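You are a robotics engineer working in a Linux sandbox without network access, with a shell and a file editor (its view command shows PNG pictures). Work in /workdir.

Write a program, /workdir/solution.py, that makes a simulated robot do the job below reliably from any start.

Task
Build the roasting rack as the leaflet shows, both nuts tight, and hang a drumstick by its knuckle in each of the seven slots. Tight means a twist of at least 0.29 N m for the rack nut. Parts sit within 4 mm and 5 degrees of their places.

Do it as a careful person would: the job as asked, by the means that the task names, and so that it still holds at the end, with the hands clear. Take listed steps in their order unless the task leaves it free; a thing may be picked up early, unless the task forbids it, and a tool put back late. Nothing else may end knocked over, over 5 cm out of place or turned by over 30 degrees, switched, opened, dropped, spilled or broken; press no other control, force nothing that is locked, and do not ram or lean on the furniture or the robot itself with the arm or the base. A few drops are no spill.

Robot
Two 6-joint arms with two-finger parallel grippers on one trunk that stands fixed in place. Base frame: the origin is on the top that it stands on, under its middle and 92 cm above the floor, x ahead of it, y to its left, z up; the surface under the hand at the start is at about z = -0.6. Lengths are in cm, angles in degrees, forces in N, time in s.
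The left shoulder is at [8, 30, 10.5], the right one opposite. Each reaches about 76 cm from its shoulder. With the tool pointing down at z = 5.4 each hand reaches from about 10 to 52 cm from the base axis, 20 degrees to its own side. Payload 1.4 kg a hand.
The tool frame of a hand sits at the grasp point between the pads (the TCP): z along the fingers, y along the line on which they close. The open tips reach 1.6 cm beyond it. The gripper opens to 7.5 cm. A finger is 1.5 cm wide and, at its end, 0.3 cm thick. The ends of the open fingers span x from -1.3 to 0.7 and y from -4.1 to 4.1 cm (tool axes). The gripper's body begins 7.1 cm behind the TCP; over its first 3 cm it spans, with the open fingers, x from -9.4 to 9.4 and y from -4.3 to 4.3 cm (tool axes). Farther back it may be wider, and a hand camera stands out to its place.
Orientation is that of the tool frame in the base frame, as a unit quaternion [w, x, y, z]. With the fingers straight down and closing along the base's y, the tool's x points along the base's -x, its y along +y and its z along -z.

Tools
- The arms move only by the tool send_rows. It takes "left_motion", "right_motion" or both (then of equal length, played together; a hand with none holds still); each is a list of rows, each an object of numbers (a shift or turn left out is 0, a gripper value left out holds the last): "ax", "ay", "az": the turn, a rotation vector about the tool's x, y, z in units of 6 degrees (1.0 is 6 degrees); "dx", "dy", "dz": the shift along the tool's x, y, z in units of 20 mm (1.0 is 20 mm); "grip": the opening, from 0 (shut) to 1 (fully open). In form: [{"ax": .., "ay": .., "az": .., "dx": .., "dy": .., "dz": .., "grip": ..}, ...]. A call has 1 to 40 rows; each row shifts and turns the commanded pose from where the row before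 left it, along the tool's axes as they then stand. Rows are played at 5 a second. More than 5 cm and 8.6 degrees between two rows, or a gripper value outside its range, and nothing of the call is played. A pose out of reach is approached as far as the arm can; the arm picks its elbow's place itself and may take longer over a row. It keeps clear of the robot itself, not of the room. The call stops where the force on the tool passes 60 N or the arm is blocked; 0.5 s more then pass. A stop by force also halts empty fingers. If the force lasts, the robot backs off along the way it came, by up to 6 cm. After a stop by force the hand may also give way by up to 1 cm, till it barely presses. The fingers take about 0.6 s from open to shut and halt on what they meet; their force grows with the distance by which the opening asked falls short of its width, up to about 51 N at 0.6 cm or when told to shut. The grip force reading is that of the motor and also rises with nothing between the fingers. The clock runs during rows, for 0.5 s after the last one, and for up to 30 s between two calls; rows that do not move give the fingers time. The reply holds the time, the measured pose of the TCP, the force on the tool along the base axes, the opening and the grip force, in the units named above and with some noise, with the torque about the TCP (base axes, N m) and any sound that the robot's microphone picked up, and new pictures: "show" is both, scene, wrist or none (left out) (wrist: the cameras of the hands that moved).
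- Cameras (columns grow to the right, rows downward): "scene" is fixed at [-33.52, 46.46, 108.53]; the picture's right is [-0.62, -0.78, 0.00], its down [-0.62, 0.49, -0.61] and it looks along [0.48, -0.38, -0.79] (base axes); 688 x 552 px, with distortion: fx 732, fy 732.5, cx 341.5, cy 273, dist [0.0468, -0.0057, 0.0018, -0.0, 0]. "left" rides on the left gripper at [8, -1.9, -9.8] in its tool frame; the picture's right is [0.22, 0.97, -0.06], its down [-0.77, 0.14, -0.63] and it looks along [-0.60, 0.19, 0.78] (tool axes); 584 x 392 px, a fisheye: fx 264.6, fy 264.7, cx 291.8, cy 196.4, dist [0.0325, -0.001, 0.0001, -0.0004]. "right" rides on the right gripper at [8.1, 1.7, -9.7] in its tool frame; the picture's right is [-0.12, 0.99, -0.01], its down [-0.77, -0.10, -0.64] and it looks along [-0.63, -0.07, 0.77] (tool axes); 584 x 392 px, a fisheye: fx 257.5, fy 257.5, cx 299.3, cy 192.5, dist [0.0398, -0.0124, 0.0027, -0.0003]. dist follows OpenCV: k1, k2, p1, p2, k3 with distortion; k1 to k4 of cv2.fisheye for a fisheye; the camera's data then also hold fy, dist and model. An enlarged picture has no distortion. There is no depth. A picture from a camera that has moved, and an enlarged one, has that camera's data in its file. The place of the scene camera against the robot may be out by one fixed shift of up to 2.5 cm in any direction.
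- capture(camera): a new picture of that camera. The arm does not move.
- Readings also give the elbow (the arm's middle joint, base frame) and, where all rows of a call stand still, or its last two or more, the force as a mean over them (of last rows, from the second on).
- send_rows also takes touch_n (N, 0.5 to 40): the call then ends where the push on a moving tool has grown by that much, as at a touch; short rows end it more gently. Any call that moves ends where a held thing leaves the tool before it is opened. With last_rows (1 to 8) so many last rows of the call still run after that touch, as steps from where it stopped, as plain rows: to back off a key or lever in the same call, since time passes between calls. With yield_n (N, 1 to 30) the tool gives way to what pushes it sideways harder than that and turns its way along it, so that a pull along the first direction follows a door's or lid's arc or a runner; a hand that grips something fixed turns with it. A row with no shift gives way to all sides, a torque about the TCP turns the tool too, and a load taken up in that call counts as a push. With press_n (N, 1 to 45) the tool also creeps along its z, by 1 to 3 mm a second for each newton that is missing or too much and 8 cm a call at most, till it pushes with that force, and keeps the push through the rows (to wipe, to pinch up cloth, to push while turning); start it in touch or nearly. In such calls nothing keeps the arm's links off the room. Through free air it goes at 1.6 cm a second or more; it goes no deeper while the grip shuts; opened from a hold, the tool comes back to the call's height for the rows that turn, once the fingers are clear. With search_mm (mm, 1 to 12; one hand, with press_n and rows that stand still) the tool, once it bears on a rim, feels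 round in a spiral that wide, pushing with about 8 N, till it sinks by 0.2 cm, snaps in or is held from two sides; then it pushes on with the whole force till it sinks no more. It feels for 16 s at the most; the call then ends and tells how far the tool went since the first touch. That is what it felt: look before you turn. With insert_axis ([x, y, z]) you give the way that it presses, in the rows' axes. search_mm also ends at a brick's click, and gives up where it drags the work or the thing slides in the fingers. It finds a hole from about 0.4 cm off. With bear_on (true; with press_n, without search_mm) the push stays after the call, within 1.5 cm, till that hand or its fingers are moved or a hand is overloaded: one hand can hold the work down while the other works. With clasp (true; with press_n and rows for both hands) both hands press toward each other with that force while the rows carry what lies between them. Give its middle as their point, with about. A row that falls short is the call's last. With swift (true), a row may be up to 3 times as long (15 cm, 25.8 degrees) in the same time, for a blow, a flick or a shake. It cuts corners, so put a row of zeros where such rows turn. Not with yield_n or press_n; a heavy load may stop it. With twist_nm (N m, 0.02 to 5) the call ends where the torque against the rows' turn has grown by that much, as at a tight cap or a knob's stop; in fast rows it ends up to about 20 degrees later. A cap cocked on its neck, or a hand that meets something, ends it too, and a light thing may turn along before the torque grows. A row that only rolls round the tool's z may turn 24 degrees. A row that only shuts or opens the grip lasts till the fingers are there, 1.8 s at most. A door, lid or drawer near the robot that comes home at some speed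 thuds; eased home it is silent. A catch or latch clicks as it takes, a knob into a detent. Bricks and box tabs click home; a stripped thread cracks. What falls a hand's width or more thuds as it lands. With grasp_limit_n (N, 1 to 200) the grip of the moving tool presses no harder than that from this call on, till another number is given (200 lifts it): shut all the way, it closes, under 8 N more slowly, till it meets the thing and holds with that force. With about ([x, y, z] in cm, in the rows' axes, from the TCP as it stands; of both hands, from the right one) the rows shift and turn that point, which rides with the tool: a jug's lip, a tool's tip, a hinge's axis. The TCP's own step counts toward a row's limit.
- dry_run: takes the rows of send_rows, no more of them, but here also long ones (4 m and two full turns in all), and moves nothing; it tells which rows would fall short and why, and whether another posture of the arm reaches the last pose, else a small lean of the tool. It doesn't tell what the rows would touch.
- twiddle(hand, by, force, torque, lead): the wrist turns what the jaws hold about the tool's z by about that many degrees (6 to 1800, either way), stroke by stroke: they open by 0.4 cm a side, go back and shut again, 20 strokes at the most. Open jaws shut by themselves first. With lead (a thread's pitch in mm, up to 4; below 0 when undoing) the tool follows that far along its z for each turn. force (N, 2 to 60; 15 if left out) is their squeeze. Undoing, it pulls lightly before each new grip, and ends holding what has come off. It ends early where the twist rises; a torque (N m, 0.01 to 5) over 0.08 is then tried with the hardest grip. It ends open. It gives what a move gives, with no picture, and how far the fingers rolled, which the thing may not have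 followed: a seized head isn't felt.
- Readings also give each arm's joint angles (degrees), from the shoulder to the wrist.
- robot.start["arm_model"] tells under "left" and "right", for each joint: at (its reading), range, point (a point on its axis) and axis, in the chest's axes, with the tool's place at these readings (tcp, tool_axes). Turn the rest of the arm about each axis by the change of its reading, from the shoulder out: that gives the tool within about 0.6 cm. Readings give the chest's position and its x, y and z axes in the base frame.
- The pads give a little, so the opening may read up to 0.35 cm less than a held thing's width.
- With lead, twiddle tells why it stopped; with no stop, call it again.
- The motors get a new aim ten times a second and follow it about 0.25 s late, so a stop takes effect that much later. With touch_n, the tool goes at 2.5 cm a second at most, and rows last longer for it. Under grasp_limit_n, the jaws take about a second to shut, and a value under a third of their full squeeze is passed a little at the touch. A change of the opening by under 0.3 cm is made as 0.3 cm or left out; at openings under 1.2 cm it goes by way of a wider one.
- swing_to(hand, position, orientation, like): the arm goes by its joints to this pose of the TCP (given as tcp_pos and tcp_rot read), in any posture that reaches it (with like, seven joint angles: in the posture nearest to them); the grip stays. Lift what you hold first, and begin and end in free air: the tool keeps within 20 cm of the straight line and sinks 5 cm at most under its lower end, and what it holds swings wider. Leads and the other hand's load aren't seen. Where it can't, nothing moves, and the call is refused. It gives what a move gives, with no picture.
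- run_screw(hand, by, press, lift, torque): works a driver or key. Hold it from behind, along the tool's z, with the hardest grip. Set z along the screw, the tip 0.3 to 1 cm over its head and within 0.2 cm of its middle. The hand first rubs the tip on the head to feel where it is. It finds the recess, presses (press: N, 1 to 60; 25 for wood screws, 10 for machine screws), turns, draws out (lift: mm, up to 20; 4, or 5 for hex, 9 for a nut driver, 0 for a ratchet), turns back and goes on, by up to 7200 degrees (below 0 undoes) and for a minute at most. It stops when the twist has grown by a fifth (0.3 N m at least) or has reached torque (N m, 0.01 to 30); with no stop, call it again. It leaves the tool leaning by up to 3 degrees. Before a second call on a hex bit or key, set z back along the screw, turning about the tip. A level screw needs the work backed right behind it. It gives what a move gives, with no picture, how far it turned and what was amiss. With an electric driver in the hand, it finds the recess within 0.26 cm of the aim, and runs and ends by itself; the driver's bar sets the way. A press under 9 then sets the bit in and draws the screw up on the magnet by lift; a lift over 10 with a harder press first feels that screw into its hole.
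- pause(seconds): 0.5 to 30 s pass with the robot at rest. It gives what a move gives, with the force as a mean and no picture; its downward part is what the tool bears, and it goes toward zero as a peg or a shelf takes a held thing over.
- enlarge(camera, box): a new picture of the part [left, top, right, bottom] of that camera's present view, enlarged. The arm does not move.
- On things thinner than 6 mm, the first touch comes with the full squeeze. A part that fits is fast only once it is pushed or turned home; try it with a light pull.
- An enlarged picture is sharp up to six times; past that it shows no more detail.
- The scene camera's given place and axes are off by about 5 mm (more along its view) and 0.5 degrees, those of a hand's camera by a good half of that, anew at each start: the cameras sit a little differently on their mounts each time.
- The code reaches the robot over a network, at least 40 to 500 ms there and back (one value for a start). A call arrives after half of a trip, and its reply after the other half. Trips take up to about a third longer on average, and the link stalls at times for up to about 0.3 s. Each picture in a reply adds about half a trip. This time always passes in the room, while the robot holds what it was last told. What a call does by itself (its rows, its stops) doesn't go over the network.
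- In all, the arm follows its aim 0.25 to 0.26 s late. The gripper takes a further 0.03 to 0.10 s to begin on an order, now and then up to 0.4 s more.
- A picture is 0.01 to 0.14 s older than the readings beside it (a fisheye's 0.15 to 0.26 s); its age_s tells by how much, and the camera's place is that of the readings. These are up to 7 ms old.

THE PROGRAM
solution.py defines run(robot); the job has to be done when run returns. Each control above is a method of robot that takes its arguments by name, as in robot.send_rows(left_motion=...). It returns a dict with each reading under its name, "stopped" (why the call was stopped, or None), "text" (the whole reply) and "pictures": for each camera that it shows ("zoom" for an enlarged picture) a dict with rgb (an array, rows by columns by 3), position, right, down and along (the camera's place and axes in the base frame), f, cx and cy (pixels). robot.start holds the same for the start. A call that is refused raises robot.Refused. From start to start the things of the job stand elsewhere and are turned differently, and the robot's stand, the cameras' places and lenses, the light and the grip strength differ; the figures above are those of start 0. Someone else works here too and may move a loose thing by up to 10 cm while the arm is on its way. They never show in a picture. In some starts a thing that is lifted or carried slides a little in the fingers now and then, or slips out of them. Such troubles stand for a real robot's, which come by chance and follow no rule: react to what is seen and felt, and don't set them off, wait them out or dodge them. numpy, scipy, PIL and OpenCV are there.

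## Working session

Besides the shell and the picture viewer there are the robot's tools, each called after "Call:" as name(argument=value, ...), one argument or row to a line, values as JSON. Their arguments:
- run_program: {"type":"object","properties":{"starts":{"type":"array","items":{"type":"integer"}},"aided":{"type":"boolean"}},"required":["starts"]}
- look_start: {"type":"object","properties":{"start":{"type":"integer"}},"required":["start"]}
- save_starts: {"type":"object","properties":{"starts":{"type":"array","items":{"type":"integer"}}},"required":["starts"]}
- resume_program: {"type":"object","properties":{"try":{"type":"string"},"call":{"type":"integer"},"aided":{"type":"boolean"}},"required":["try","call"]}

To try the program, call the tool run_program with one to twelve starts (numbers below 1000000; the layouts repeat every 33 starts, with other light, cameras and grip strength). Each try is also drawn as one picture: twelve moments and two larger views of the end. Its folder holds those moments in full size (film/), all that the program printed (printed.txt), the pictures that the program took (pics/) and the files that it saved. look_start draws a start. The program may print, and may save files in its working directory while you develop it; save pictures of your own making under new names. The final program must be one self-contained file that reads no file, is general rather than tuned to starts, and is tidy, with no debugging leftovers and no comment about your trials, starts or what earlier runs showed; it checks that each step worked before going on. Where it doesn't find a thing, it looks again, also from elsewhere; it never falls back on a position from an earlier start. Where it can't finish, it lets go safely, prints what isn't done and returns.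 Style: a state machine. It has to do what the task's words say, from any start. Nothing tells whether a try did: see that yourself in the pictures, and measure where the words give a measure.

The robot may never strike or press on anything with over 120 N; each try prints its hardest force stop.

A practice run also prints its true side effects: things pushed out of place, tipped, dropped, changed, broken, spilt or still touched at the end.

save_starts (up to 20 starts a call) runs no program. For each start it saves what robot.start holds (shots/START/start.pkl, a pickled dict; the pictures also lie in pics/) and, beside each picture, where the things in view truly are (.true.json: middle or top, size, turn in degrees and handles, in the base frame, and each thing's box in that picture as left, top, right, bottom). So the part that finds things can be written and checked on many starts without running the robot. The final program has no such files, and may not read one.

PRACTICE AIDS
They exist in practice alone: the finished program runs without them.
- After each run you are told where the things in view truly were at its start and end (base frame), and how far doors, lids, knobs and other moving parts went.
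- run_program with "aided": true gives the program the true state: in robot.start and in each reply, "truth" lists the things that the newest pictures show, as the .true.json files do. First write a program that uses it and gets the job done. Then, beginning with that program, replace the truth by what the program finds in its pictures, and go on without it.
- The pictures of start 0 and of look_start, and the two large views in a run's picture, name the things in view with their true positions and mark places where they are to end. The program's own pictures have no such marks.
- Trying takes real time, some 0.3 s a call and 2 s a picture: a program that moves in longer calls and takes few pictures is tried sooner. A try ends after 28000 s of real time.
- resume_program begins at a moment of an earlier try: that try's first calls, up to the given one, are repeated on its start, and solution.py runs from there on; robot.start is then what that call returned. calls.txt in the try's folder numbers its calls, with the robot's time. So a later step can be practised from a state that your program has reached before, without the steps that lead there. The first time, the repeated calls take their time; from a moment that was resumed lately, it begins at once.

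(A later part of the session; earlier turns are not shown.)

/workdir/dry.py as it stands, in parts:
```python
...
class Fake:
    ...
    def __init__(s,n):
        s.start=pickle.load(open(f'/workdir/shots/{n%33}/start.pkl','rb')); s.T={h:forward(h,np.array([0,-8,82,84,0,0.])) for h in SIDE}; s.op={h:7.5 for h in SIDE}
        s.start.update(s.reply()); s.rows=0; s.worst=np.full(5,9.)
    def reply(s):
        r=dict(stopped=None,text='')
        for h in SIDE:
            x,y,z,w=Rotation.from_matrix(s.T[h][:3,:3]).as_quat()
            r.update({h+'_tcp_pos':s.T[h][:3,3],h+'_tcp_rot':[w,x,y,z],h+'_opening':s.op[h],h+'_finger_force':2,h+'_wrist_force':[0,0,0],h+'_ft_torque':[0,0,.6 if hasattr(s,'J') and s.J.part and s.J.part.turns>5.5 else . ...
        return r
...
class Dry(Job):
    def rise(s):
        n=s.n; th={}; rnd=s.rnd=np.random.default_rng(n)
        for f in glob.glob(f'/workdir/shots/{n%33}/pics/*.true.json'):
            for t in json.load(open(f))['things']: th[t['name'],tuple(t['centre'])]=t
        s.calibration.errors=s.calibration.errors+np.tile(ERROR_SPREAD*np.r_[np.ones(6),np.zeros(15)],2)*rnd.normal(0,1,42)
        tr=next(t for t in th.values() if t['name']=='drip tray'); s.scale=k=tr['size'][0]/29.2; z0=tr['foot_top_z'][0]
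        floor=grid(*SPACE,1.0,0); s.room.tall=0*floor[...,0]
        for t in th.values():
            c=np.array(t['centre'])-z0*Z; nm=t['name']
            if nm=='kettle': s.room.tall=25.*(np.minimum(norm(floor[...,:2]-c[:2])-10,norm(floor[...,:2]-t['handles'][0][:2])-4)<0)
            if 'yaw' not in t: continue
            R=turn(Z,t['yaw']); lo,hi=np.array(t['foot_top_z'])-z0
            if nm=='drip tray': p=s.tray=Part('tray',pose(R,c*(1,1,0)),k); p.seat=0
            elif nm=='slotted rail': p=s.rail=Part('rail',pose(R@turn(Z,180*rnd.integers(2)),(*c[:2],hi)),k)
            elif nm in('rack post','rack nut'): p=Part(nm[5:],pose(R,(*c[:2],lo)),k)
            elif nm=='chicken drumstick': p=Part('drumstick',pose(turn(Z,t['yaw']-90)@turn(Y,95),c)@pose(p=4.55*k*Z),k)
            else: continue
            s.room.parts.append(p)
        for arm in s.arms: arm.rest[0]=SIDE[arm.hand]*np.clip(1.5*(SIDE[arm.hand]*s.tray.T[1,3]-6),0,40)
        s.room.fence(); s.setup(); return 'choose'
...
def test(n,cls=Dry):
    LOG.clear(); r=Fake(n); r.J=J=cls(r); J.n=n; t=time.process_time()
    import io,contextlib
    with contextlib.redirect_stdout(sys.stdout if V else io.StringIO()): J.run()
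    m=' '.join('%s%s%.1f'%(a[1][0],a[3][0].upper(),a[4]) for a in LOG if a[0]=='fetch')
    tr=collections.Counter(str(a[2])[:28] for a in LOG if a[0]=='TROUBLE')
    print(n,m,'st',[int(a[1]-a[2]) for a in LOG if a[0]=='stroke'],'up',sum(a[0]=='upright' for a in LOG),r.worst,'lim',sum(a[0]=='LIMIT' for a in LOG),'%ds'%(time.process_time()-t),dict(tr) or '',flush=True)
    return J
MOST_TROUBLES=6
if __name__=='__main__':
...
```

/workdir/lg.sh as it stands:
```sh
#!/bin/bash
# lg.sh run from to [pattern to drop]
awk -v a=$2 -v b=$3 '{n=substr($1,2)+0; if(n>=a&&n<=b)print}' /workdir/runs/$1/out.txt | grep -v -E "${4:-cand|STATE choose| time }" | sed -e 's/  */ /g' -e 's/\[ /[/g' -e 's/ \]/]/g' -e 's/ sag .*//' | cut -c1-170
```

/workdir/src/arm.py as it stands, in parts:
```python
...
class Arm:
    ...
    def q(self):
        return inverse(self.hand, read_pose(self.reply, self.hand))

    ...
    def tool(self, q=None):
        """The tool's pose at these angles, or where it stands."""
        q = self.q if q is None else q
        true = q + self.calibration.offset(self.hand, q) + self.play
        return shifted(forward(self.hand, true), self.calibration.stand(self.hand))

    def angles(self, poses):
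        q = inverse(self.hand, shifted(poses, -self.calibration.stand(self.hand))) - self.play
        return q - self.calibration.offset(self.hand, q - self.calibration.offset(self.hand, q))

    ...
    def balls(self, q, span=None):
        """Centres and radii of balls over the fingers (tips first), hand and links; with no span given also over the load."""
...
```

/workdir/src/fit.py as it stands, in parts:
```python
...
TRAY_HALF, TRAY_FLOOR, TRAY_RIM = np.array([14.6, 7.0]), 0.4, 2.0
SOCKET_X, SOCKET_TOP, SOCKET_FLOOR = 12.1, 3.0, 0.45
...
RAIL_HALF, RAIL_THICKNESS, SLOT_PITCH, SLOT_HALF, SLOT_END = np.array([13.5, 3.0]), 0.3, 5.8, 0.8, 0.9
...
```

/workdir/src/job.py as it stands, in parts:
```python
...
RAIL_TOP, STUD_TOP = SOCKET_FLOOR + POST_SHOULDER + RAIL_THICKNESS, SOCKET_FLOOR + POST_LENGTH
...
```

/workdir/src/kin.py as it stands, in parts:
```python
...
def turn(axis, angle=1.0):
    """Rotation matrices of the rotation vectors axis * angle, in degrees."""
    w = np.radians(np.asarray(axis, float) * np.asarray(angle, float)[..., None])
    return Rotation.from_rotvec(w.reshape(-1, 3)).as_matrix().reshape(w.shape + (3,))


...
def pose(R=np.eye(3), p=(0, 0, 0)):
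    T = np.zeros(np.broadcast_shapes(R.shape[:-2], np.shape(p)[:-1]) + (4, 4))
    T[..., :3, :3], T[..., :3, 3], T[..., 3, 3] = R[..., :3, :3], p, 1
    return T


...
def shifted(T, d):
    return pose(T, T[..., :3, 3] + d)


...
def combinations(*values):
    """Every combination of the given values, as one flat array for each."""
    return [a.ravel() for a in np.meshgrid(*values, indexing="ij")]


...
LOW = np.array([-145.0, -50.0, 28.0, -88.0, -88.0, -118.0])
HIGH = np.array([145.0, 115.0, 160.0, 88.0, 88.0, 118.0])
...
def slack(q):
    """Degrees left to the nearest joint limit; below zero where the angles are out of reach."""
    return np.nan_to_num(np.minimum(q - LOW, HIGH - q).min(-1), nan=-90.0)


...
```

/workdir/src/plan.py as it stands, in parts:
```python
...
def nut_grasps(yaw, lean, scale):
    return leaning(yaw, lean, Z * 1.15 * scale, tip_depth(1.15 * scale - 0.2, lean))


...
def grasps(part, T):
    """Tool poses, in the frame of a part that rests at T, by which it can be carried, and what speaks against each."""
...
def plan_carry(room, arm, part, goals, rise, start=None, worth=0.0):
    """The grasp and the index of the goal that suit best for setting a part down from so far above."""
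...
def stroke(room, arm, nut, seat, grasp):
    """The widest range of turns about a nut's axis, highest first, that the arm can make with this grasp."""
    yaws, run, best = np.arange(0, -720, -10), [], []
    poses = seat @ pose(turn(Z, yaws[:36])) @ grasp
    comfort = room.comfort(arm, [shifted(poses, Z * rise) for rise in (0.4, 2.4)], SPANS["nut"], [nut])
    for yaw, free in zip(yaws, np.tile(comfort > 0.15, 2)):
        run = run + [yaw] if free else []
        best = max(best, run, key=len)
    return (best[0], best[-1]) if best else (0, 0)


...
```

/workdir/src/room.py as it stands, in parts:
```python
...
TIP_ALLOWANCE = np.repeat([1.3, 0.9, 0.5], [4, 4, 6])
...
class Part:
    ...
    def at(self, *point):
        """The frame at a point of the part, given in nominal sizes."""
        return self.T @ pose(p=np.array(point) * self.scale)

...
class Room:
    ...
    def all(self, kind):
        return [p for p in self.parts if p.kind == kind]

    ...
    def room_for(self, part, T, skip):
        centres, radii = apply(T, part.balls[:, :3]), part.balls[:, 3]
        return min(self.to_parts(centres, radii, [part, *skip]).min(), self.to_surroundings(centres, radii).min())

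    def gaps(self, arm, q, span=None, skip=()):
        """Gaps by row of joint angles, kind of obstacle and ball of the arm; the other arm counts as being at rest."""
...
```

```bash
cd /workdir && cat > /tmp/a.py <<'E'
import sys; sys.argv=sys.argv[:1]
exec(open('/workdir/dry.py').read())
J=test(2); room=J.room; tray=J.tray; rail=J.rail
for a in J.arms: print(a.tool(a.rest)[:3,3], a.tool(a.rest)[:3,2], room.gaps(a,a.rest[None]).min(2))
yaw, x, along = combinations([*range(45, 136, 15), *range(-135, -44, 15)], (-3, 0, 3), (-3, 0, 3))
stops = tray.at(0, 0, TRAY_RIM + RAIL_THICKNESS) @ pose(turn(Z, yaw), np.outer(x, X)) @ pose(p=np.outer(along, X))
rail.failures=0; goals=tray.at(0, 0, RAIL_TOP)[None]
for T,a,b,c in zip(stops,yaw,x,along):
    if b==0: print(a,b,c,round(room.room_for(rail,T,[tray]),1),[round(plan_carry(room,arm,rail,goals,4,T).merit,1) for arm in J.arms],[round(plan_carry(room,arm,rail,T[None],4).merit,1) for arm in J.arms])
E
OMP_NUM_THREADS=1 python /tmp/a.py | sed 's/np.float64//g' | paste - - -
```

```text
2 pR1.0 pL0.9 st [] up 0 [ 0.9 -1.6  3.9  2.2  4.9] lim 0 8s {'no hand can move the rail': 6}	[28.3 30.9 29.8] [ 0.6  0.1 -0.8] [[ 5.  -1.6 21.6 48.5  8.4]]	[ 26.6 -35.   28.7] [ 0.5 -0.1 -0.9] [[ 5.   5.3 21.7 48.5 12.7]]
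45 0 -3 2.2 [(-10.6), (-10.1)] [(-16.3), (-10.5)]	45 0 0 2.9 [(-10.8), (-9.9)] [(-16.5), (-10.5)]	45 0 3 1.9 [(-11.1), (-10.1)] [(-16.5), (-10.5)]
60 0 -3 2.0 [(-11.5), (-10.3)] [(-16.5), (-10.5)]	60 0 0 2.7 [(-13.8), (-10.2)] [(-16.5), (-10.5)]	60 0 3 -0.1 [(-11.1), (-9.8)] [(-16.5), (-10.5)]
75 0 -3 3.9 [(-10.0), (-10.5)] [(-16.5), (-10.5)]	75 0 0 2.4 [(-10.6), (-10.0)] [(-16.5), (-10.5)]	75 0 3 -0.3 [(-12.3), (-10.4)] [(-16.5), (-10.5)]
90 0 -3 4.9 [(-10.9), (-10.1)] [(-16.5), (-10.5)]	90 0 0 2.9 [(-10.5), (-10.4)] [(-16.5), (-10.5)]	90 0 3 2.6 [(-12.5), (-10.1)] [(-16.5), (-10.5)]
105 0 -3 1.3 [(-9.8), (-10.4)] [(-16.5), (-10.5)]	105 0 0 1.9 [(-10.2), (-10.4)] [(-16.5), (-10.5)]	105 0 3 -0.5 [(-11.9), (-10.4)] [(-16.5), (-10.5)]
120 0 -3 -0.1 [(-10.6), (-10.4)] [(-16.5), (-10.5)]	120 0 0 0.0 [(-10.8), (-10.1)] [(-16.5), (-10.5)]	120 0 3 -0.4 [(-12.0), (-10.0)] [(-16.5), (-10.5)]
135 0 -3 -0.1 [(-10.3), (-10.4)] [(-16.5), (-10.5)]	135 0 0 0.3 [(-10.8), (-10.3)] [(-16.5), (-10.5)]	135 0 3 1.8 [(-10.0), (-10.2)] [(-16.5), (-10.5)]
-135 0 -3 1.9 [(-10.8), (-10.4)] [(0.3), (-10.5)]	-135 0 0 2.9 [(-10.8), (-10.0)] [(0.3), (-10.5)]	-135 0 3 2.2 [(-10.9), (-9.8)] [(0.3), (-10.5)]
-120 0 -3 -0.1 [(-9.9), (-10.4)] [(0.3), (-10.5)]	-120 0 0 2.7 [(-11.6), (-10.0)] [(0.3), (-10.5)]	-120 0 3 2.0 [(-10.3), (-10.2)] [(-0.0), (-10.5)]
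-105 0 -3 -0.3 [(-10.2), (-10.4)] [(0.3), (-10.5)]	-105 0 0 2.4 [(-9.8), (-10.4)] [(-0.0), (-10.5)]	-105 0 3 3.9 [(-10.5), (-9.9)] [(-0.0), (-10.5)]
-90 0 -3 2.6 [(-10.8), (-10.4)] [(-0.0), (-10.5)]	-90 0 0 2.9 [(-12.3), (-10.3)] [(-0.0), (-10.5)]	-90 0 3 4.9 [(-10.4), (-10.4)] [(-0.0), (-10.5)]
-75 0 -3 -0.5 [(-10.5), (-10.4)] [(-12.8), (-10.5)]	-75 0 0 1.9 [(-11.5), (-10.4)] [(-12.5), (-10.5)]	-75 0 3 1.3 [(-10.1), (-10.5)] [(-0.0), (-10.5)]
-60 0 -3 -0.4 [(-10.7), (-10.1)] [(-0.9), (-10.5)]	-60 0 0 0.0 [(-10.1), (-10.1)] [(-10.1), (-10.5)]	-60 0 3 -0.1 [(-10.3), (-10.3)] [(-14.3), (-10.5)]
-45 0 -3 1.8 [(-11.2), (-10.3)] [(-0.7), (-10.5)]	-45 0 0 0.3 [(-10.7), (-10.2)] [(-0.7), (-10.5)]	-45 0 3 -0.1 [(-10.0), (-10.4)] [(0.3), (-10.5)]
```

```bash
cd /workdir && cat > /tmp/a.py <<'E'
import sys; sys.argv=sys.argv[:1]
exec(open('/workdir/dry.py').read())
J=test(2); room=J.room; tray=J.tray; rail=J.rail; a=J.arms[0]
G=room.gaps(a,a.rest[None])[0,1]; c,r=a.balls(a.rest); print(G.argmin(),c[G.argmin()],r[G.argmin()], room.worked[:,1].max())
a=J.arms[1]; rail.failures=0
holds,ag=grasps(rail,rail.T); yaw, lean, tab = combinations((90, -90), range(0, 51, 10), (-1, 0, 1))
for h,y,l,t in zip(holds,yaw,lean,tab):
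    T=tray.at(0,0,RAIL_TOP)@h; q=a.angles(np.array([T,shifted(T,4*Z)]))
    if abs(q[0,5])<120: print(y,l,t,q[0],slack(q),room.gaps(a,q,5,[rail]).min(2).min(0))
E
OMP_NUM_THREADS=1 python /tmp/a.py | sed 's/np.float64//g'; ./lg.sh 023_start2 156 163
```

```text
2 pR1.0 pL0.9 st [] up 0 [ 0.9 -1.6  3.9  2.2  4.9] lim 0 8s {'no hand can move the rail': 6}
36 [10.  43.8 28.8] 1.6 30.0
90 0 -1 [ 44.7  -3.8 104.4  80.2  -1.6 -45.1] [ 7.8 -1.3] [ 4.4  8.1 11.3 27.3 11.1]
90 0 0 [ 46.6 -15.2 114.1  82.1  -1.6 -47. ] [ 5.9 -3. ] [ 5.   8.6 11.3 30.7  7. ]
90 0 1 [ 33.6 -10.4 110.4  81.   -1.6 -34. ] [ 7. -2.] [ 4.4  7.6 11.3 33.5  9. ]
90 10 -1 [ 49.4 -10.7 109.3  74.7  -8.5 -49.4] [13.3  4.3] [ 4.3  9.2 11.3 27.7 11.2]
90 10 0 [ 52.9 -21.9 117.3  78.4  -9.  -52.9] [9.6 1. ] [ 5.   8.1 11.3 31.4  6.8]
90 10 1 [ 37.7 -18.6 115.2  75.5  -6.9 -37.8] [12.5  3.8] [ 4.3  8.7 11.3 33.8  8.9]
90 20 -1 [ 55.3 -17.1 114.4  70.  -16.8 -54. ] [18.   9.2] [ 4.1  8.8 11.3 28.4 10.9]
90 20 0 [ 61.1 -27.6 120.7  75.9 -18.1 -59.8] [12.1  3.7] [ 5.   7.6 11.3 32.4  6.5]
90 20 1 [ 43.2 -26.4 120.4  70.6 -13.7 -41.9] [17.4  9. ] [ 4.1  7.8 11.3 34.3  8.5]
90 30 -1 [ 62.3 -22.6 119.5  66.  -26.4 -58.8] [22.  13.4] [ 3.9  8.2 11.2 29.5 10.3]
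90 30 0 [ 71.1 -31.9 124.1  74.9 -28.8 -68.2] [13.1  4.9] [ 5.   7.  11.2 33.3  6. ]
90 30 1 [ 50.4 -33.8 125.7  66.4 -22.3 -46.8] [16.2 13.6] [ 3.9  6.8 11.2 34.8  7.9]
90 40 -1 [ 70.2 -26.7 124.6  62.9 -37.2 -64.3] [23.3 16.6] [ 3.7  7.7 11.2 29.8  9.6]
90 40 0 [ 82.4 -33.8 127.3  76.2 -40.5 -79. ] [11.8  3.6] [ 5.   6.1 11.2 33.8  5.3]
90 40 1 [ 59.6 -40.  131.   63.3 -33.  -52.6] [10.  12.5] [ 3.7  6.  11.2 35.1  7. ]
90 50 -1 [ 78.5 -29.2 129.5  60.9 -48.9 -70.5] [20.8 18.5] [ 3.5  6.7 11.  30.2  8.9]
90 50 0 [ 93.8 -32.4 130.1  80.9 -51.8 -93.1] [ 7.1 -1.3] [ 5.   5.1 11.  33.4  4.5]
90 50 1 [ 70.4 -44.5 136.1  62.  -45.6 -59.8] [5.5 8.1] [ 3.5  5.7 11.  35.4  6.1]
-90 0 -1 [ 60.3 -16.5 115.   82.5  -1.6 119.2] [-1.2 -3.3] [ 3.9  8.7 11.3 28.7  7. ]
-90 0 0 [ 68.2 -27.1 121.6  86.6  -1.6 111.3] [ 1.4 -7. ] [ 5.   5.3 11.3 33.   3.5]
[156] fit22 standing post [20.47 -26.33 0.49] d [0.03 0.02 0.06] [0.08 -0.13 -0.27] sup 0.88 0.59 72 L
[156] STATE lay_rail
[156] rail merit 0.88
[156] fetch rail [42.63 -10.13 2.15] right 0.88 z [0.51 0.05 -0.86]
[161] fit23 rail [41.65 -9.13 2.14] d [-0.98 1. -0.01] [-0.18 0.27 2.73] sup 0.98 0.65 177 L
[161] TROUBLE lay_rail the rail has moved
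[161] STATE recover
[162] STATE lay_rail
[162] rail merit 0.86
[162] fetch rail [41.65 -9.13 2.14] right 0.86 z [0.65 0.09 -0.76]
```

```bash
cd /workdir && python - <<'E'
s=open('dry.py').read()
s=s.replace("s.start.update(s.reply()); s.rows","s.rows").replace("n=s.n; th={}","\n        for a in s.arms: a.reply=a.robot.reply(); a.aim=a.sent=a.q\n        n=s.n; th={}")
open('dry.py','w').write(s)
E
export OMP_NUM_THREADS=1; (python dry.py $(seq 0 16) > /tmp/d1.txt 2>&1 &  python dry.py $(seq 17 32) > /tmp/d2.txt 2>&1; wait); cat /tmp/d1.txt /tmp/d2.txt | sed 's/  */ /g'
```

```text
0 pL1.0 pR1.0 rL0.9 nR1.6 nL1.4 dR1.1 dL1.1 dR1.0 dL1.4 dR1.0 dR1.3 dL0.8 dL0.7 dL0.3 st [170, 140] up 14 [ 0.5 0.3 2.9 -0.9 0.5] lim 0 19s {'the drumstick does not go in': 5}
1 pL1.0 pR1.0 rR1.5 rR0.7 nR1.1 nR1.3 dR1.0 dR1.0 dR1.0 dL1.0 dR1.1 dR1.1 dR1.3 st [100, 120] up 12 [ 0.8 -0.3 2.6 3.3 2.4] lim 0 14s {'the drumstick does not go in': 6}
2 pL1.0 pL0.9 rR0.9 nR-0.1 nR1.4 dR1.0 dR1.3 dR2.1 dR1.0 st [50, 140] up 6 [ 0.9 -0.8 3. 2.7 1.4] lim 0 16s {'the drumstick does not go in': 6}
3 pL1.0 pR1.0 rR1.5 rL0.8 nR1.2 nL1.3 dL1.0 dR1.0 dR1.0 dR0.8 dR0.5 dR1.0 dR1.1 st [110, 130] up 11 [ 0.9 -0.1 2.7 0.9 0.7] lim 0 14s {'the drumstick does not go in': 6}
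4 pR1.0 pL1.0 rL1.5 rL1.5 rR0.7 nR1.6 nL1.5 dL1.1 dL1.2 dL1.9 dR1.1 st [170, 160] up 7 [0.8 0.4 3. 9. 3.7] lim 0 17s {'the drumstick does not go in': 6}
5 pL1.0 pR1.0 rR1.0 nR1.6 nL1.6 dL1.1 dL1.1 dR1.1 dR1.1 st [170, 170] up 7 [ 1. -0.1 2.6 8.2 2.5] lim 0 10s {'the drumstick does not go in': 6}
6 pR1.0 pL0.9 rR1.0 nR1.4 nL1.4 dR1.1 dL1.0 dL1.0 dR0.9 dL0.8 dR1.2 dR1.1 dR1.1 st [130, 150] up 14 [ 0.7 -0.8 2.7 4.1 3.4] lim 0 17s {'the drumstick does not go in': 4}
7 pR1.0 pL0.9 rR0.9 nR1.1 nR1.3 dR1.0 dR1.0 dR1.4 dR2.2 dR0.9 dR0.9 st [100, 130] up 16 [ 0.8 -0.2 2.7 2.6 2.1] lim 0 16s {'the drumstick does not go in': 6}
8 pR1.0 pR1.0 rL0.9 nR1.3 nL1.3 dL1.1 dL1.0 dR1.0 dR1.0 dR1.0 dR1.3 dR1.1 dL1.0 st [120, 150] up 12 [ 0.8 -0.4 2.8 6.3 0.9] lim 0 13s {'the drumstick does not go in': 4}
9 pL1.0 pL0.9 rR1.4 rR0.6 st [] up 0 [ 1.5 -0.4 2.5 1.5 2.2] lim 0 5s {'no hand can move the nut': 6}
10 pL1.0 pR1.0 rL1.5 rL1.5 rR0.7 nR1.5 nL1.4 dL1.1 dR1.0 dL0.9 dR0.8 dR0.6 dR1.3 dL1.1 dR1.1 st [160, 160] up 13 [ 0.7 -0.2 3.1 9. 4.8] lim 0 21s {'the drumstick does not go in': 3}
11 pR1.0 pL0.9 rR0.9 nR0.9 nR1.3 dL0.9 dR0.8 dR0.6 dR0.5 dR1.0 dR1.1 dR1.0 dL0.9 st [90, 120] up 14 [ 1. -0.6 2.8 2.5 1.3] lim 0 14s {'the drumstick does not go in': 6}
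12 pL1.0 pR1.0 rL0.9 nR1.4 nL1.6 dL1.1 dR1.0 dL1.0 dL1.2 dR1.0 dR1.0 dR1.3 dL0.9 dL0.7 st [140, 170] up 13 [-0. -0.2 2.9 0.6 2. ] lim 0 19s {'the drumstick does not go in': 4}
13 pL1.0 pR1.0 rR1.5 rR0.7 nR1.5 nL1.5 dR1.1 dL1.1 dL1.1 dR1.1 dR1.1 dL1.1 dR1.1 st [160, 150] up 7 [0.8 0.4 3. 8.9 1.8] lim 0 14s {'the drumstick does not go in': 1}
14 pR1.0 pR1.0 rR1.5 rR1.5 rR0.7 nR1.5 nR1.4 dR1.1 dR1.2 dR1.1 dR1.0 dR1.3 dR1.2 st [150, 140] up 8 [ 1. -1.2 2.5 4.3 3.2] lim 0 17s {'the drumstick does not go in': 6}
15 pR1.0 pL0.8 rR0.9 nR0.7 nR1.5 dR1.1 dR1.1 dR1.0 dR0.8 dR1.1 dR1.1 dR0.7 st [70, 150] up 13 [1. 0. 2.5 1.5 1. ] lim 0 14s {'the drumstick does not go in': 1}
16 pR1.0 pL0.8 rR1.4 rR0.6 nR0.7 nR1.4 dR1.0 dR1.0 dR1.3 dR1.0 dR0.9 dL0.3 dR1.0 dR1.0 st [70, 130] up 15 [0.7 0.2 2.4 0. 1.3] lim 0 22s {'the drumstick does not go in': 6}
17 pR1.0 pL0.9 rR1.0 nR1.4 nR1.5 dR1.1 dR1.1 dR1.0 dR0.8 dR0.7 dR1.1 dR0.9 dL0.6 st [130, 160] up 17 [ 0.9 -1.9 3.1 3.9 1.2] lim 0 17s {'the drumstick does not go in': 3}
18 pL1.0 pR1.0 rR0.9 nR1.3 nL1.4 dR1.0 dR1.0 dR1.0 dR1.5 dR1.2 dL1.0 st [120, 130] up 10 [ 0.7 -0.1 2.8 9. 2.5] lim 0 15s {'the drumstick does not go in': 6}
19 pR1.0 pR0.9 rR1.0 nR1.5 nL1.3 dR1.1 dR1.1 dR1.0 dR1.3 dL0.9 dR1.9 st [150, 140] up 11 [ 0.9 -0.3 2.4 9. 2.2] lim 0 12s {'the drumstick does not go in': 6}
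20 pR1.0 pR1.0 rR1.0 nR1.6 nR1.4 dR1.2 dR1.1 dL1.0 dL0.9 dR0.6 dR1.5 dR1.5 dR1.0 dL0.9 st [170, 150] up 15 [0.7 0.6 2.4 8. 2.1] lim 0 15s {'the drumstick does not go in': 5}
21 pL1.0 pR1.0 rR1.0 nR1.4 nL1.6 dL1.0 dR1.0 dR0.9 dR0.8 dR1.1 st [140, 180] up 10 [ 0.5 -0. 3. 0.3 2.1] lim 0 16s {'the drumstick does not go in': 6}
22 pL1.0 pL0.8 rR0.9 nR1.2 nR1.4 dR1.1 dR1.3 dR1.0 dL1.0 dR0.9 dR1.1 dR1.0 dL1.2 dL0.8 st [100, 140] up 18 [ 0.7 -0.5 2.6 2.1 2.2] lim 0 18s {'the drumstick does not go in': 5}
23 pR1.0 pL0.9 rL1.5 rR0.7 nR1.2 nL1.1 dR1.0 dR1.0 dR1.0 dR1.3 st [110, 110] up 7 [ 0.8 -0.5 2.5 9. 3.9] lim 0 13s {'the drumstick does not go in': 6}
24 pR1.0 pR1.0 rR1.0 nR1.5 nR1.5 dR1.1 dR1.5 dR1.1 dR1.0 st [150, 150] up 11 [ 0.9 -0.4 3. 9. 1.9] lim 0 11s {'the drumstick does not go in': 6}
25 pL1.0 pR1.0 rL1.5 rR0.5 nR1.4 nL1.3 dR1.0 dL1.0 dL1.0 dR0.7 dL1.0 dL1.3 st [130, 130] up 9 [ 0.8 -0.7 3. 9. 1. ] lim 0 15s {'the drumstick does not go in': 3, 'no hand can move the drumsti': 3}
26 pR1.0 pR1.0 rR1.5 rR0.6 nR1.5 nR1.6 dR1.2 dR1.2 dR1.1 dR1.1 dR1.0 st [170, 170] up 9 [0.6 0.5 3.2 7.6 1.8] lim 0 15s {'the drumstick does not go in': 6}
27 pR1.0 pL0.9 rL0.9 nR1.3 nL1.3 dR1.0 dL1.0 dR0.8 dL0.7 dL1.3 dL1.0 dR1.0 dR1.0 dR1.1 st [120, 130] up 19 [ 0.9 -0.3 2.3 2. 0.5] lim 0 13s {'the drumstick does not go in': 4, 'there is no room to lean the': 1}
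28 pL1.0 pR1.0 rR1.0 nR1.5 nL1.4 dR1.1 dR1.1 dR1.1 dR1.6 dL1.0 st [160, 130] up 10 [ 0.9 -0.1 2.9 8.4 2.9] lim 0 13s {'the drumstick does not go in': 6}
29 pL1.0 pR1.0 rR1.0 nR1.5 nL1.5 dR1.1 dR1.0 dR1.2 dR1.7 st [160, 150] up 7 [ 0.6 -0. 2.8 1.5 3.4] lim 0 12s {'the drumstick does not go in': 6}
30 pL1.0 pR1.0 rL1.0 nR1.3 nL1.4 dL1.1 dL1.0 dL1.0 dR1.0 dR1.0 dR1.0 dL1.2 dR1.2 st [130, 140] up 14 [ 1. -0.3 2.5 9. 1.4] lim 0 16s {'the drumstick does not go in': 6}
31 pR1.0 pR1.0 rR1.5 rR0.7 nR1.5 nR1.4 dR1.1 dR1.1 dR1.1 dR1.1 dR1.0 dR0.7 st [150, 130] up 12 [ 0.9 -0.6 2.8 2.1 3.1] lim 0 17s {'the drumstick does not go in': 6}
32 pR1.0 pR1.0 rR-0.6 rR0.7 nR1.3 nR1.2 dR1.0 dR1.0 dR0.4 dR-0.1 dR0.3 dR1.1 st [120, 110] up 26 [ 0.5 -0.3 2.7 9. -0. ] lim 0 57s {'the drumstick does not go in': 4, 'there is no free way': 1, 'the drumstick does not hang ': 1}
```

```bash
cd /workdir && sed -i 's/^MOST_TROUBLES=6/MOST_TROUBLES=6; FRICTION=FRICTION*0/' dry.py && cat > dry.sh <<'E'
#!/bin/bash
# dry.sh offset : all 33 layouts
cd /workdir; export OMP_NUM_THREADS=1; o=${1:-0}; (python ${2:-dry.py} $(seq $o $((o+16))) > /tmp/d1.txt 2>&1 &  python ${2:-dry.py} $(seq $((o+17)) $((o+32))) > /tmp/d2.txt 2>&1; wait); cat /tmp/d1.txt /tmp/d2.txt | sed -E -e 's/  */ /g' -e 's/[pnd][LR](0\.[7-9]|1\.[0-9]) //g' -e 's/lim 0 //'
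E
chmod +x dry.sh; ./dry.sh
```

```text
0 rL0.9 dL0.2 st [170, 140] up 9 [ 0.5 0.3 2.9 -0.8 0.5] 12s 
1 rR1.5 rR0.9 st [100, 120] up 11 [ 1.2 -0.3 2.6 3.3 2.7] 18s 
2 rR0.9 nR-0.1 dL0.3 st [50, 140] up 10 [ 1.3 -0.8 2.6 2. 1.6] 17s 
3 rR1.5 rL0.9 dR0.5 st [110, 130] up 13 [ 1.4 -0.1 2.4 1.3 0.7] 13s 
4 rL1.5 rR0.9 st [170, 160] up 10 [0.8 0.4 2.6 9. 1.3] 17s 
5 rR1.0 st [170, 170] up 8 [ 0.9 -0.1 2.5 7.7 0.9] 8s 
6 rR1.0 st [130, 150] up 11 [ 0.9 -0.8 2.7 5. 2.1] 19s {'there is no free way': 1}
7 rR0.9 dL0.5 st [100, 130] up 12 [ 0.7 -0.2 2.2 2.4 1.4] 11s 
8 rL0.9 st [120, 150] up 10 [ 1.3 -0.4 3. 6.8 0.9] 13s 
9 rR1.4 rR0.7 st [] up 0 [ 1.5 -0.4 2.5 1.7 2.1] 5s {'no hand can move the nut': 6}
10 rL1.5 rR0.9 st [160, 160] up 12 [ 0.9 -0.2 3.2 8.9 4.9] 15s 
11 rR0.9 dR0.6 dR0.5 st [90, 120] up 14 [ 1.1 -0.6 1.9 2.8 1.3] 17s 
12 rL0.9 st [140, 170] up 11 [ 0.8 -0.2 2.5 0.6 2.4] 12s 
13 rR1.5 rR0.9 st [160, 150] up 7 [1.1 0.4 2.7 8.5 1.8] 13s 
14 rR1.5 rR0.8 dR0.1 st [150, 140] up 11 [ 1.1 -1.2 2.8 2. 3.9] 11s 
15 rR0.9 st [70, 150] up 14 [1. 0. 2.6 1.6 0.9] 14s {'there is no room to lean the': 1}
16 rR1.4 rR0.7 dL0.3 st [70, 130] up 13 [1.3 0.2 2.5 0.2 1.3] 18s {'there is no room to lean the': 1}
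17 rR1.0 st [130, 160] up 11 [ 0.9 -1.8 2.7 3.4 1.2] 14s 
18 rR0.9 st [120, 130] up 10 [ 0.8 -0.1 2.8 1.8 0.8] 16s 
19 rR1.0 st [150, 140] up 11 [ 1.1 -0.3 2.7 5.6 2.7] 10s 
20 rR1.0 dR0.6 st [170, 150] up 11 [0.7 0.6 3. 6.3 2.2] 14s 
21 rR1.0 st [140, 180] up 9 [ 0.7 -0. 3. 0.7 2.2] 13s 
22 rR0.9 st [100, 140] up 9 [ 1.2 -0.5 3. 2.2 2.3] 16s 
23 rL1.5 rR0.8 dR0.4 dL0.4 st [110, 110] up 13 [-0.6 -0.5 2.4 0.3 3.9] 14s 
24 rR1.0 dR0.5 dR0.5 st [150, 150] up 10 [ 0.8 -0.4 2.8 9. 2. ] 10s 
25 rL1.5 rR0.7 st [130, 130] up 9 [ 1.3 -0.7 3.2 9. 1.2] 14s {'no hand can move the drumsti': 6}
26 rR1.5 rR0.7 st [170, 170] up 9 [1.3 0.5 3.2 4.5 1.9] 10s 
27 rL0.9 st [120, 130] up 14 [ 0.9 -0.3 2.5 2.4 0.5] 11s 
28 rR1.0 st [160, 130] up 13 [ 1.2 -0.1 2.6 8.9 2. ] 10s 
29 rR1.0 st [160, 150] up 11 [ 0.7 -0. 2.5 1.6 2.8] 10s 
30 rL1.0 st [130, 140] up 12 [ 1.4 -0.3 2.3 9. 1.4] 11s 
31 rR1.5 rR0.9 st [150, 130] up 10 [ 1.3 -0.6 2.6 2.1 2.9] 10s 
32 rR-0.6 rR0.8 dR0.6 dL0.6 dR0.4 dR0.4 st [120, 110] up 11 [ 0.8 -0.3 2.7 4.8 0.6] 17s 
```

```bash
cd /workdir && cat > /tmp/a.py <<'E'
import sys; sys.argv=sys.argv[:1]
exec(open('/workdir/dry.py').read())
J=test(9); room=J.room; rail=J.rail; nut=room.all('nut')[0]
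print([(j['range'],round(j['at'])) for j in J.arms[1].robot.start['arm_model']['right']['joints']] if 'joints' in J.arms[1].robot.start['arm_model']['right'] else J.arms[1].robot.start['arm_model']['right'])
seat=rail.at(SOCKET_X,0,0); print(seat[:3,3])
for a in J.arms:
  for lean in range(-10,51,10) if a.hand=='left' else range(-10,36,5):
    s=''
    for rise in (0.4,2.4):
        q=a.angles(shifted(seat@pose(turn(Z,np.arange(0,-360,-10)))@nut_grasps(0,lean,nut.scale),Z*rise))
        for x in q:
            if np.isnan(x).any(): s+='#'; continue
            sl=np.minimum(x-LOW,HIGH-x)
            if sl.min()<1.8: s+=str(sl.argmin()+1) if sl.min()<-1 else '~'; continue
            G=room.gaps(a,x[None],4.6,[nut])[0]; G[:,:14]+=TIP_ALLOWANCE; G=G.min(1)
            s+='.' if G.min()>.22 else 'psfou'[G.argmin()]
        s+='   '
    print(a.hand,'%3d'%lean,s)
E
OMP_NUM_THREADS=1 python /tmp/a.py | sed 's/np.float64//g' | cut -c1-600
```

```text
9 pL1.0 pL0.9 rR1.4 rR0.7 st [] up 0 [ 1.5 -0.4  2.5  1.7  2.1] lim 0 5s {'no hand can move the nut': 6}
{'at': [0.51, 24.9, 0.0, 72.87, 83.65, 89.65, 0.64], 'range': [[-148.0, 173.0], [-88.0, 118.0], [0.0, 0.0], [2.0, 175.0], [-88.0, 88.0], [2.0, 178.0], [-118.0, 118.0]], 'point': [[6.0, -30.0, -4.09], [8.0, -29.98, 0.0], [8.0, -29.98, 0.0], [19.11, -29.88, 23.95], [44.2, -29.66, 26.58], [47.97, -29.63, 19.09], [43.93, -29.64, 15.66]], 'axis': [[0.0, 0.0, 1.0], [-0.0089, 1.0, 0.0], [0.0, 0.0, 0.0], [-0.0089, 1.0, 0.0], [-0.0089, 1.0, 0.0], [-0.9997, -0.0089, 0.0248], [-0.0248, 0.0058, -0.9997]], 'slides': [False, False, False, False, False, False, False], 'tcp': [39.21, -29.55, 2.67], 'tool_axes
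[ 20.9 -27.4  14.9]
left -10 ####################################   ####################################   
left   0 ####################################   ####################################   
left  10 ####################################   ####################################   
left  20 ####################################   ####################################   
left  30 ####################################   ####################################   
left  40 ####################################   ####################################   
left  50 ...o#############################...   .oo3#############################...   
right -10 444444666666644444444444444444444444   444444666666644444444444444444444444   
right  -5 444444666666664444444444444444444444   444444666666644444444444444444444444   
right   0 444446666666664444444~~~~~~~~~~~~~~4   444444666666664444444444444444444444   
right   5 44444666666666444444~~~..........~~~   44444666666666444444444444~~~~444444   
right  10 44444666666666444444~~............~~   44444666666666444444444~~~....~~~444   
right  15 44446666666666644444~~.....u......~4   4444466666666644444444~~........~444   
right  20 444466666666666444444~....uu......~4   4444466666666644444444~..........~44   
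right  25 444466666666666444444~....uu......~4   4444666666666664444444~..........~44   
right  30 444666666666666444444~....uu......44   4444666666666664444444~..........444   
right  35 4446666666666666444444....u~~....~44   44446666666666644444444....u....~444   
```

```bash
cd /workdir && sed -i 's/for rise in (0.4, 2.4)\]/for rise in (0.3, 1.0)]/' src/plan.py && export OMP_NUM_THREADS=1; for s in 25 6 15 17 14 23 0; do echo "== $s"; V=1 python dry.py $s 2>&1 | grep -v -E "STATE|vias|^hang_dr" | grep -B2 -E "TROUBLE|TIGHT.*-(0\.[6-9]|[1-9])" | sed 's/  */ /g' | cut -c1-120 | awk '!s[$0]++' | head -9; done
```

```text
== 25
fetch post [37.3 6.3 0.8] left 0.97 z [ 0.3 0. -0.9]
TIGHT left stand_post [ 1.7 -0.7 14.1 22.4 7.4]
--
upright 17.97 slant 12.00 way 7.00 20 0.51 2
hung (2.9, -1) [ 0. -1.9 0. ]
TROUBLE hang_drumstick no hand can move the drumstick
upright 21.50 slant 20.00 way 337.00 20 0.51 2
hung (-5.8, 1) [0. 1.8 0. ]
== 6
fetch post [ 37.4 -16. 0.8] right 0.97 z [ 0.3 -0.1 -0.9]
TIGHT left stand_post [ 5. -0.8 21.8 47.4 6. ]
--
upright 70.00 slant 40.00 way 356.00 45 0.38 2
upright 45.00 slant 40.00 way 356.00 45 0.38 2
TROUBLE hang_drumstick there is no free way
== 15
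fetch drumstick [21.3 12. 2.2] right 1.03 z [ 0. 0.2 -1. ]
upright 50.00 slant 40.00 way 10.00 30 0.46 2
TROUBLE hang_drumstick there is no room to lean the hand
== 17
fetch drumstick [16. 3.8 2. ] left 0.70 z [ 0. -0.6 -0.8]
upright 42.00 slant 2.00 way 356.00 45 0.38 2
TIGHT left hang_drumstick [ 1.6 -1.8 3.1 11.3 3. ]
== 14
fetch post [36.5 2.1 0.8] right 0.97 z [ 0.3 0.1 -0.9]
TIGHT left stand_post [ 5. -1.2 21.6 46.8 7.6]
== 23
fetch drumstick [17.5 28.1 2.1] right 0.43 z [-0.2 0.6 -0.8]
upright 49.95 slant 10.00 way 8.00 45 0.43 2
TIGHT right hang_drumstick [-0.6 4.4 2.7 0.3 14.8]
== 0
fetch drumstick [ 16.6 -25.7 2. ] left 0.23 z [-0.3 -0.6 -0.8]
upright 42.00 slant 2.00 way 349.00 40 0.41 2
TIGHT left hang_drumstick [ 1.3 2.1 3.1 -0.8 8.9]
```

```bash
cd /workdir && ls && wc -l src/*.py && cat b.sh && cat dry.sh
```

```text
b.sh
ba.py
cal.py
dev.py
dry.py
dry.sh
ds.py
ed.py
feas.py
lag.py
lay.py
lg.sh
mont.py
off.py
pc.py
pics
plot.py
runs
sfm.py
shots
solution.py
src
start0
sup.py
tf.py
tf.sh
v.py
   191 src/arm.py
   314 src/cam.py
    21 src/cam0.py
    45 src/dv.py
    36 src/e1.py
    27 src/e10.py
    54 src/e11.py
    18 src/e12.py
    54 src/e13.py
    23 src/e14.py
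    43 src/e2.py
    34 src/e3.py
    41 src/e4.py
    29 src/e5.py
    26 src/e6.py
    31 src/e7.py
    11 src/e8.py
    37 src/e9.py
   110 src/find.py
   188 src/fit.py
   707 src/job.py
   129 src/kin.py
   146 src/plan.py
    19 src/rec.py
   197 src/room.py
  2531 total
#!/bin/bash
# b.sh [resume_run call [stop_state [hookfile]]]
cd /workdir; (for f in kin cam fit find arm room plan job rec dv $4; do cat src/$f.py; done; echo "RESUME,OFFSET,STOP='$1',${2:-0},'$3'") > solution.py; python -c "import ast;ast.parse(open('/workdir/solution.py').read())"; python -m pyflakes solution.py 2>/dev/null | head
#!/bin/bash
# dry.sh offset : all 33 layouts
cd /workdir; export OMP_NUM_THREADS=1; o=${1:-0}; (python ${2:-dry.py} $(seq $o $((o+16))) > /tmp/d1.txt 2>&1 &  python ${2:-dry.py} $(seq $((o+17)) $((o+32))) > /tmp/d2.txt 2>&1; wait); cat /tmp/d1.txt /tmp/d2.txt | sed -E -e 's/  */ /g' -e 's/[pnd][LR](0\.[7-9]|1\.[0-9]) //g' -e 's/lim 0 //'
```

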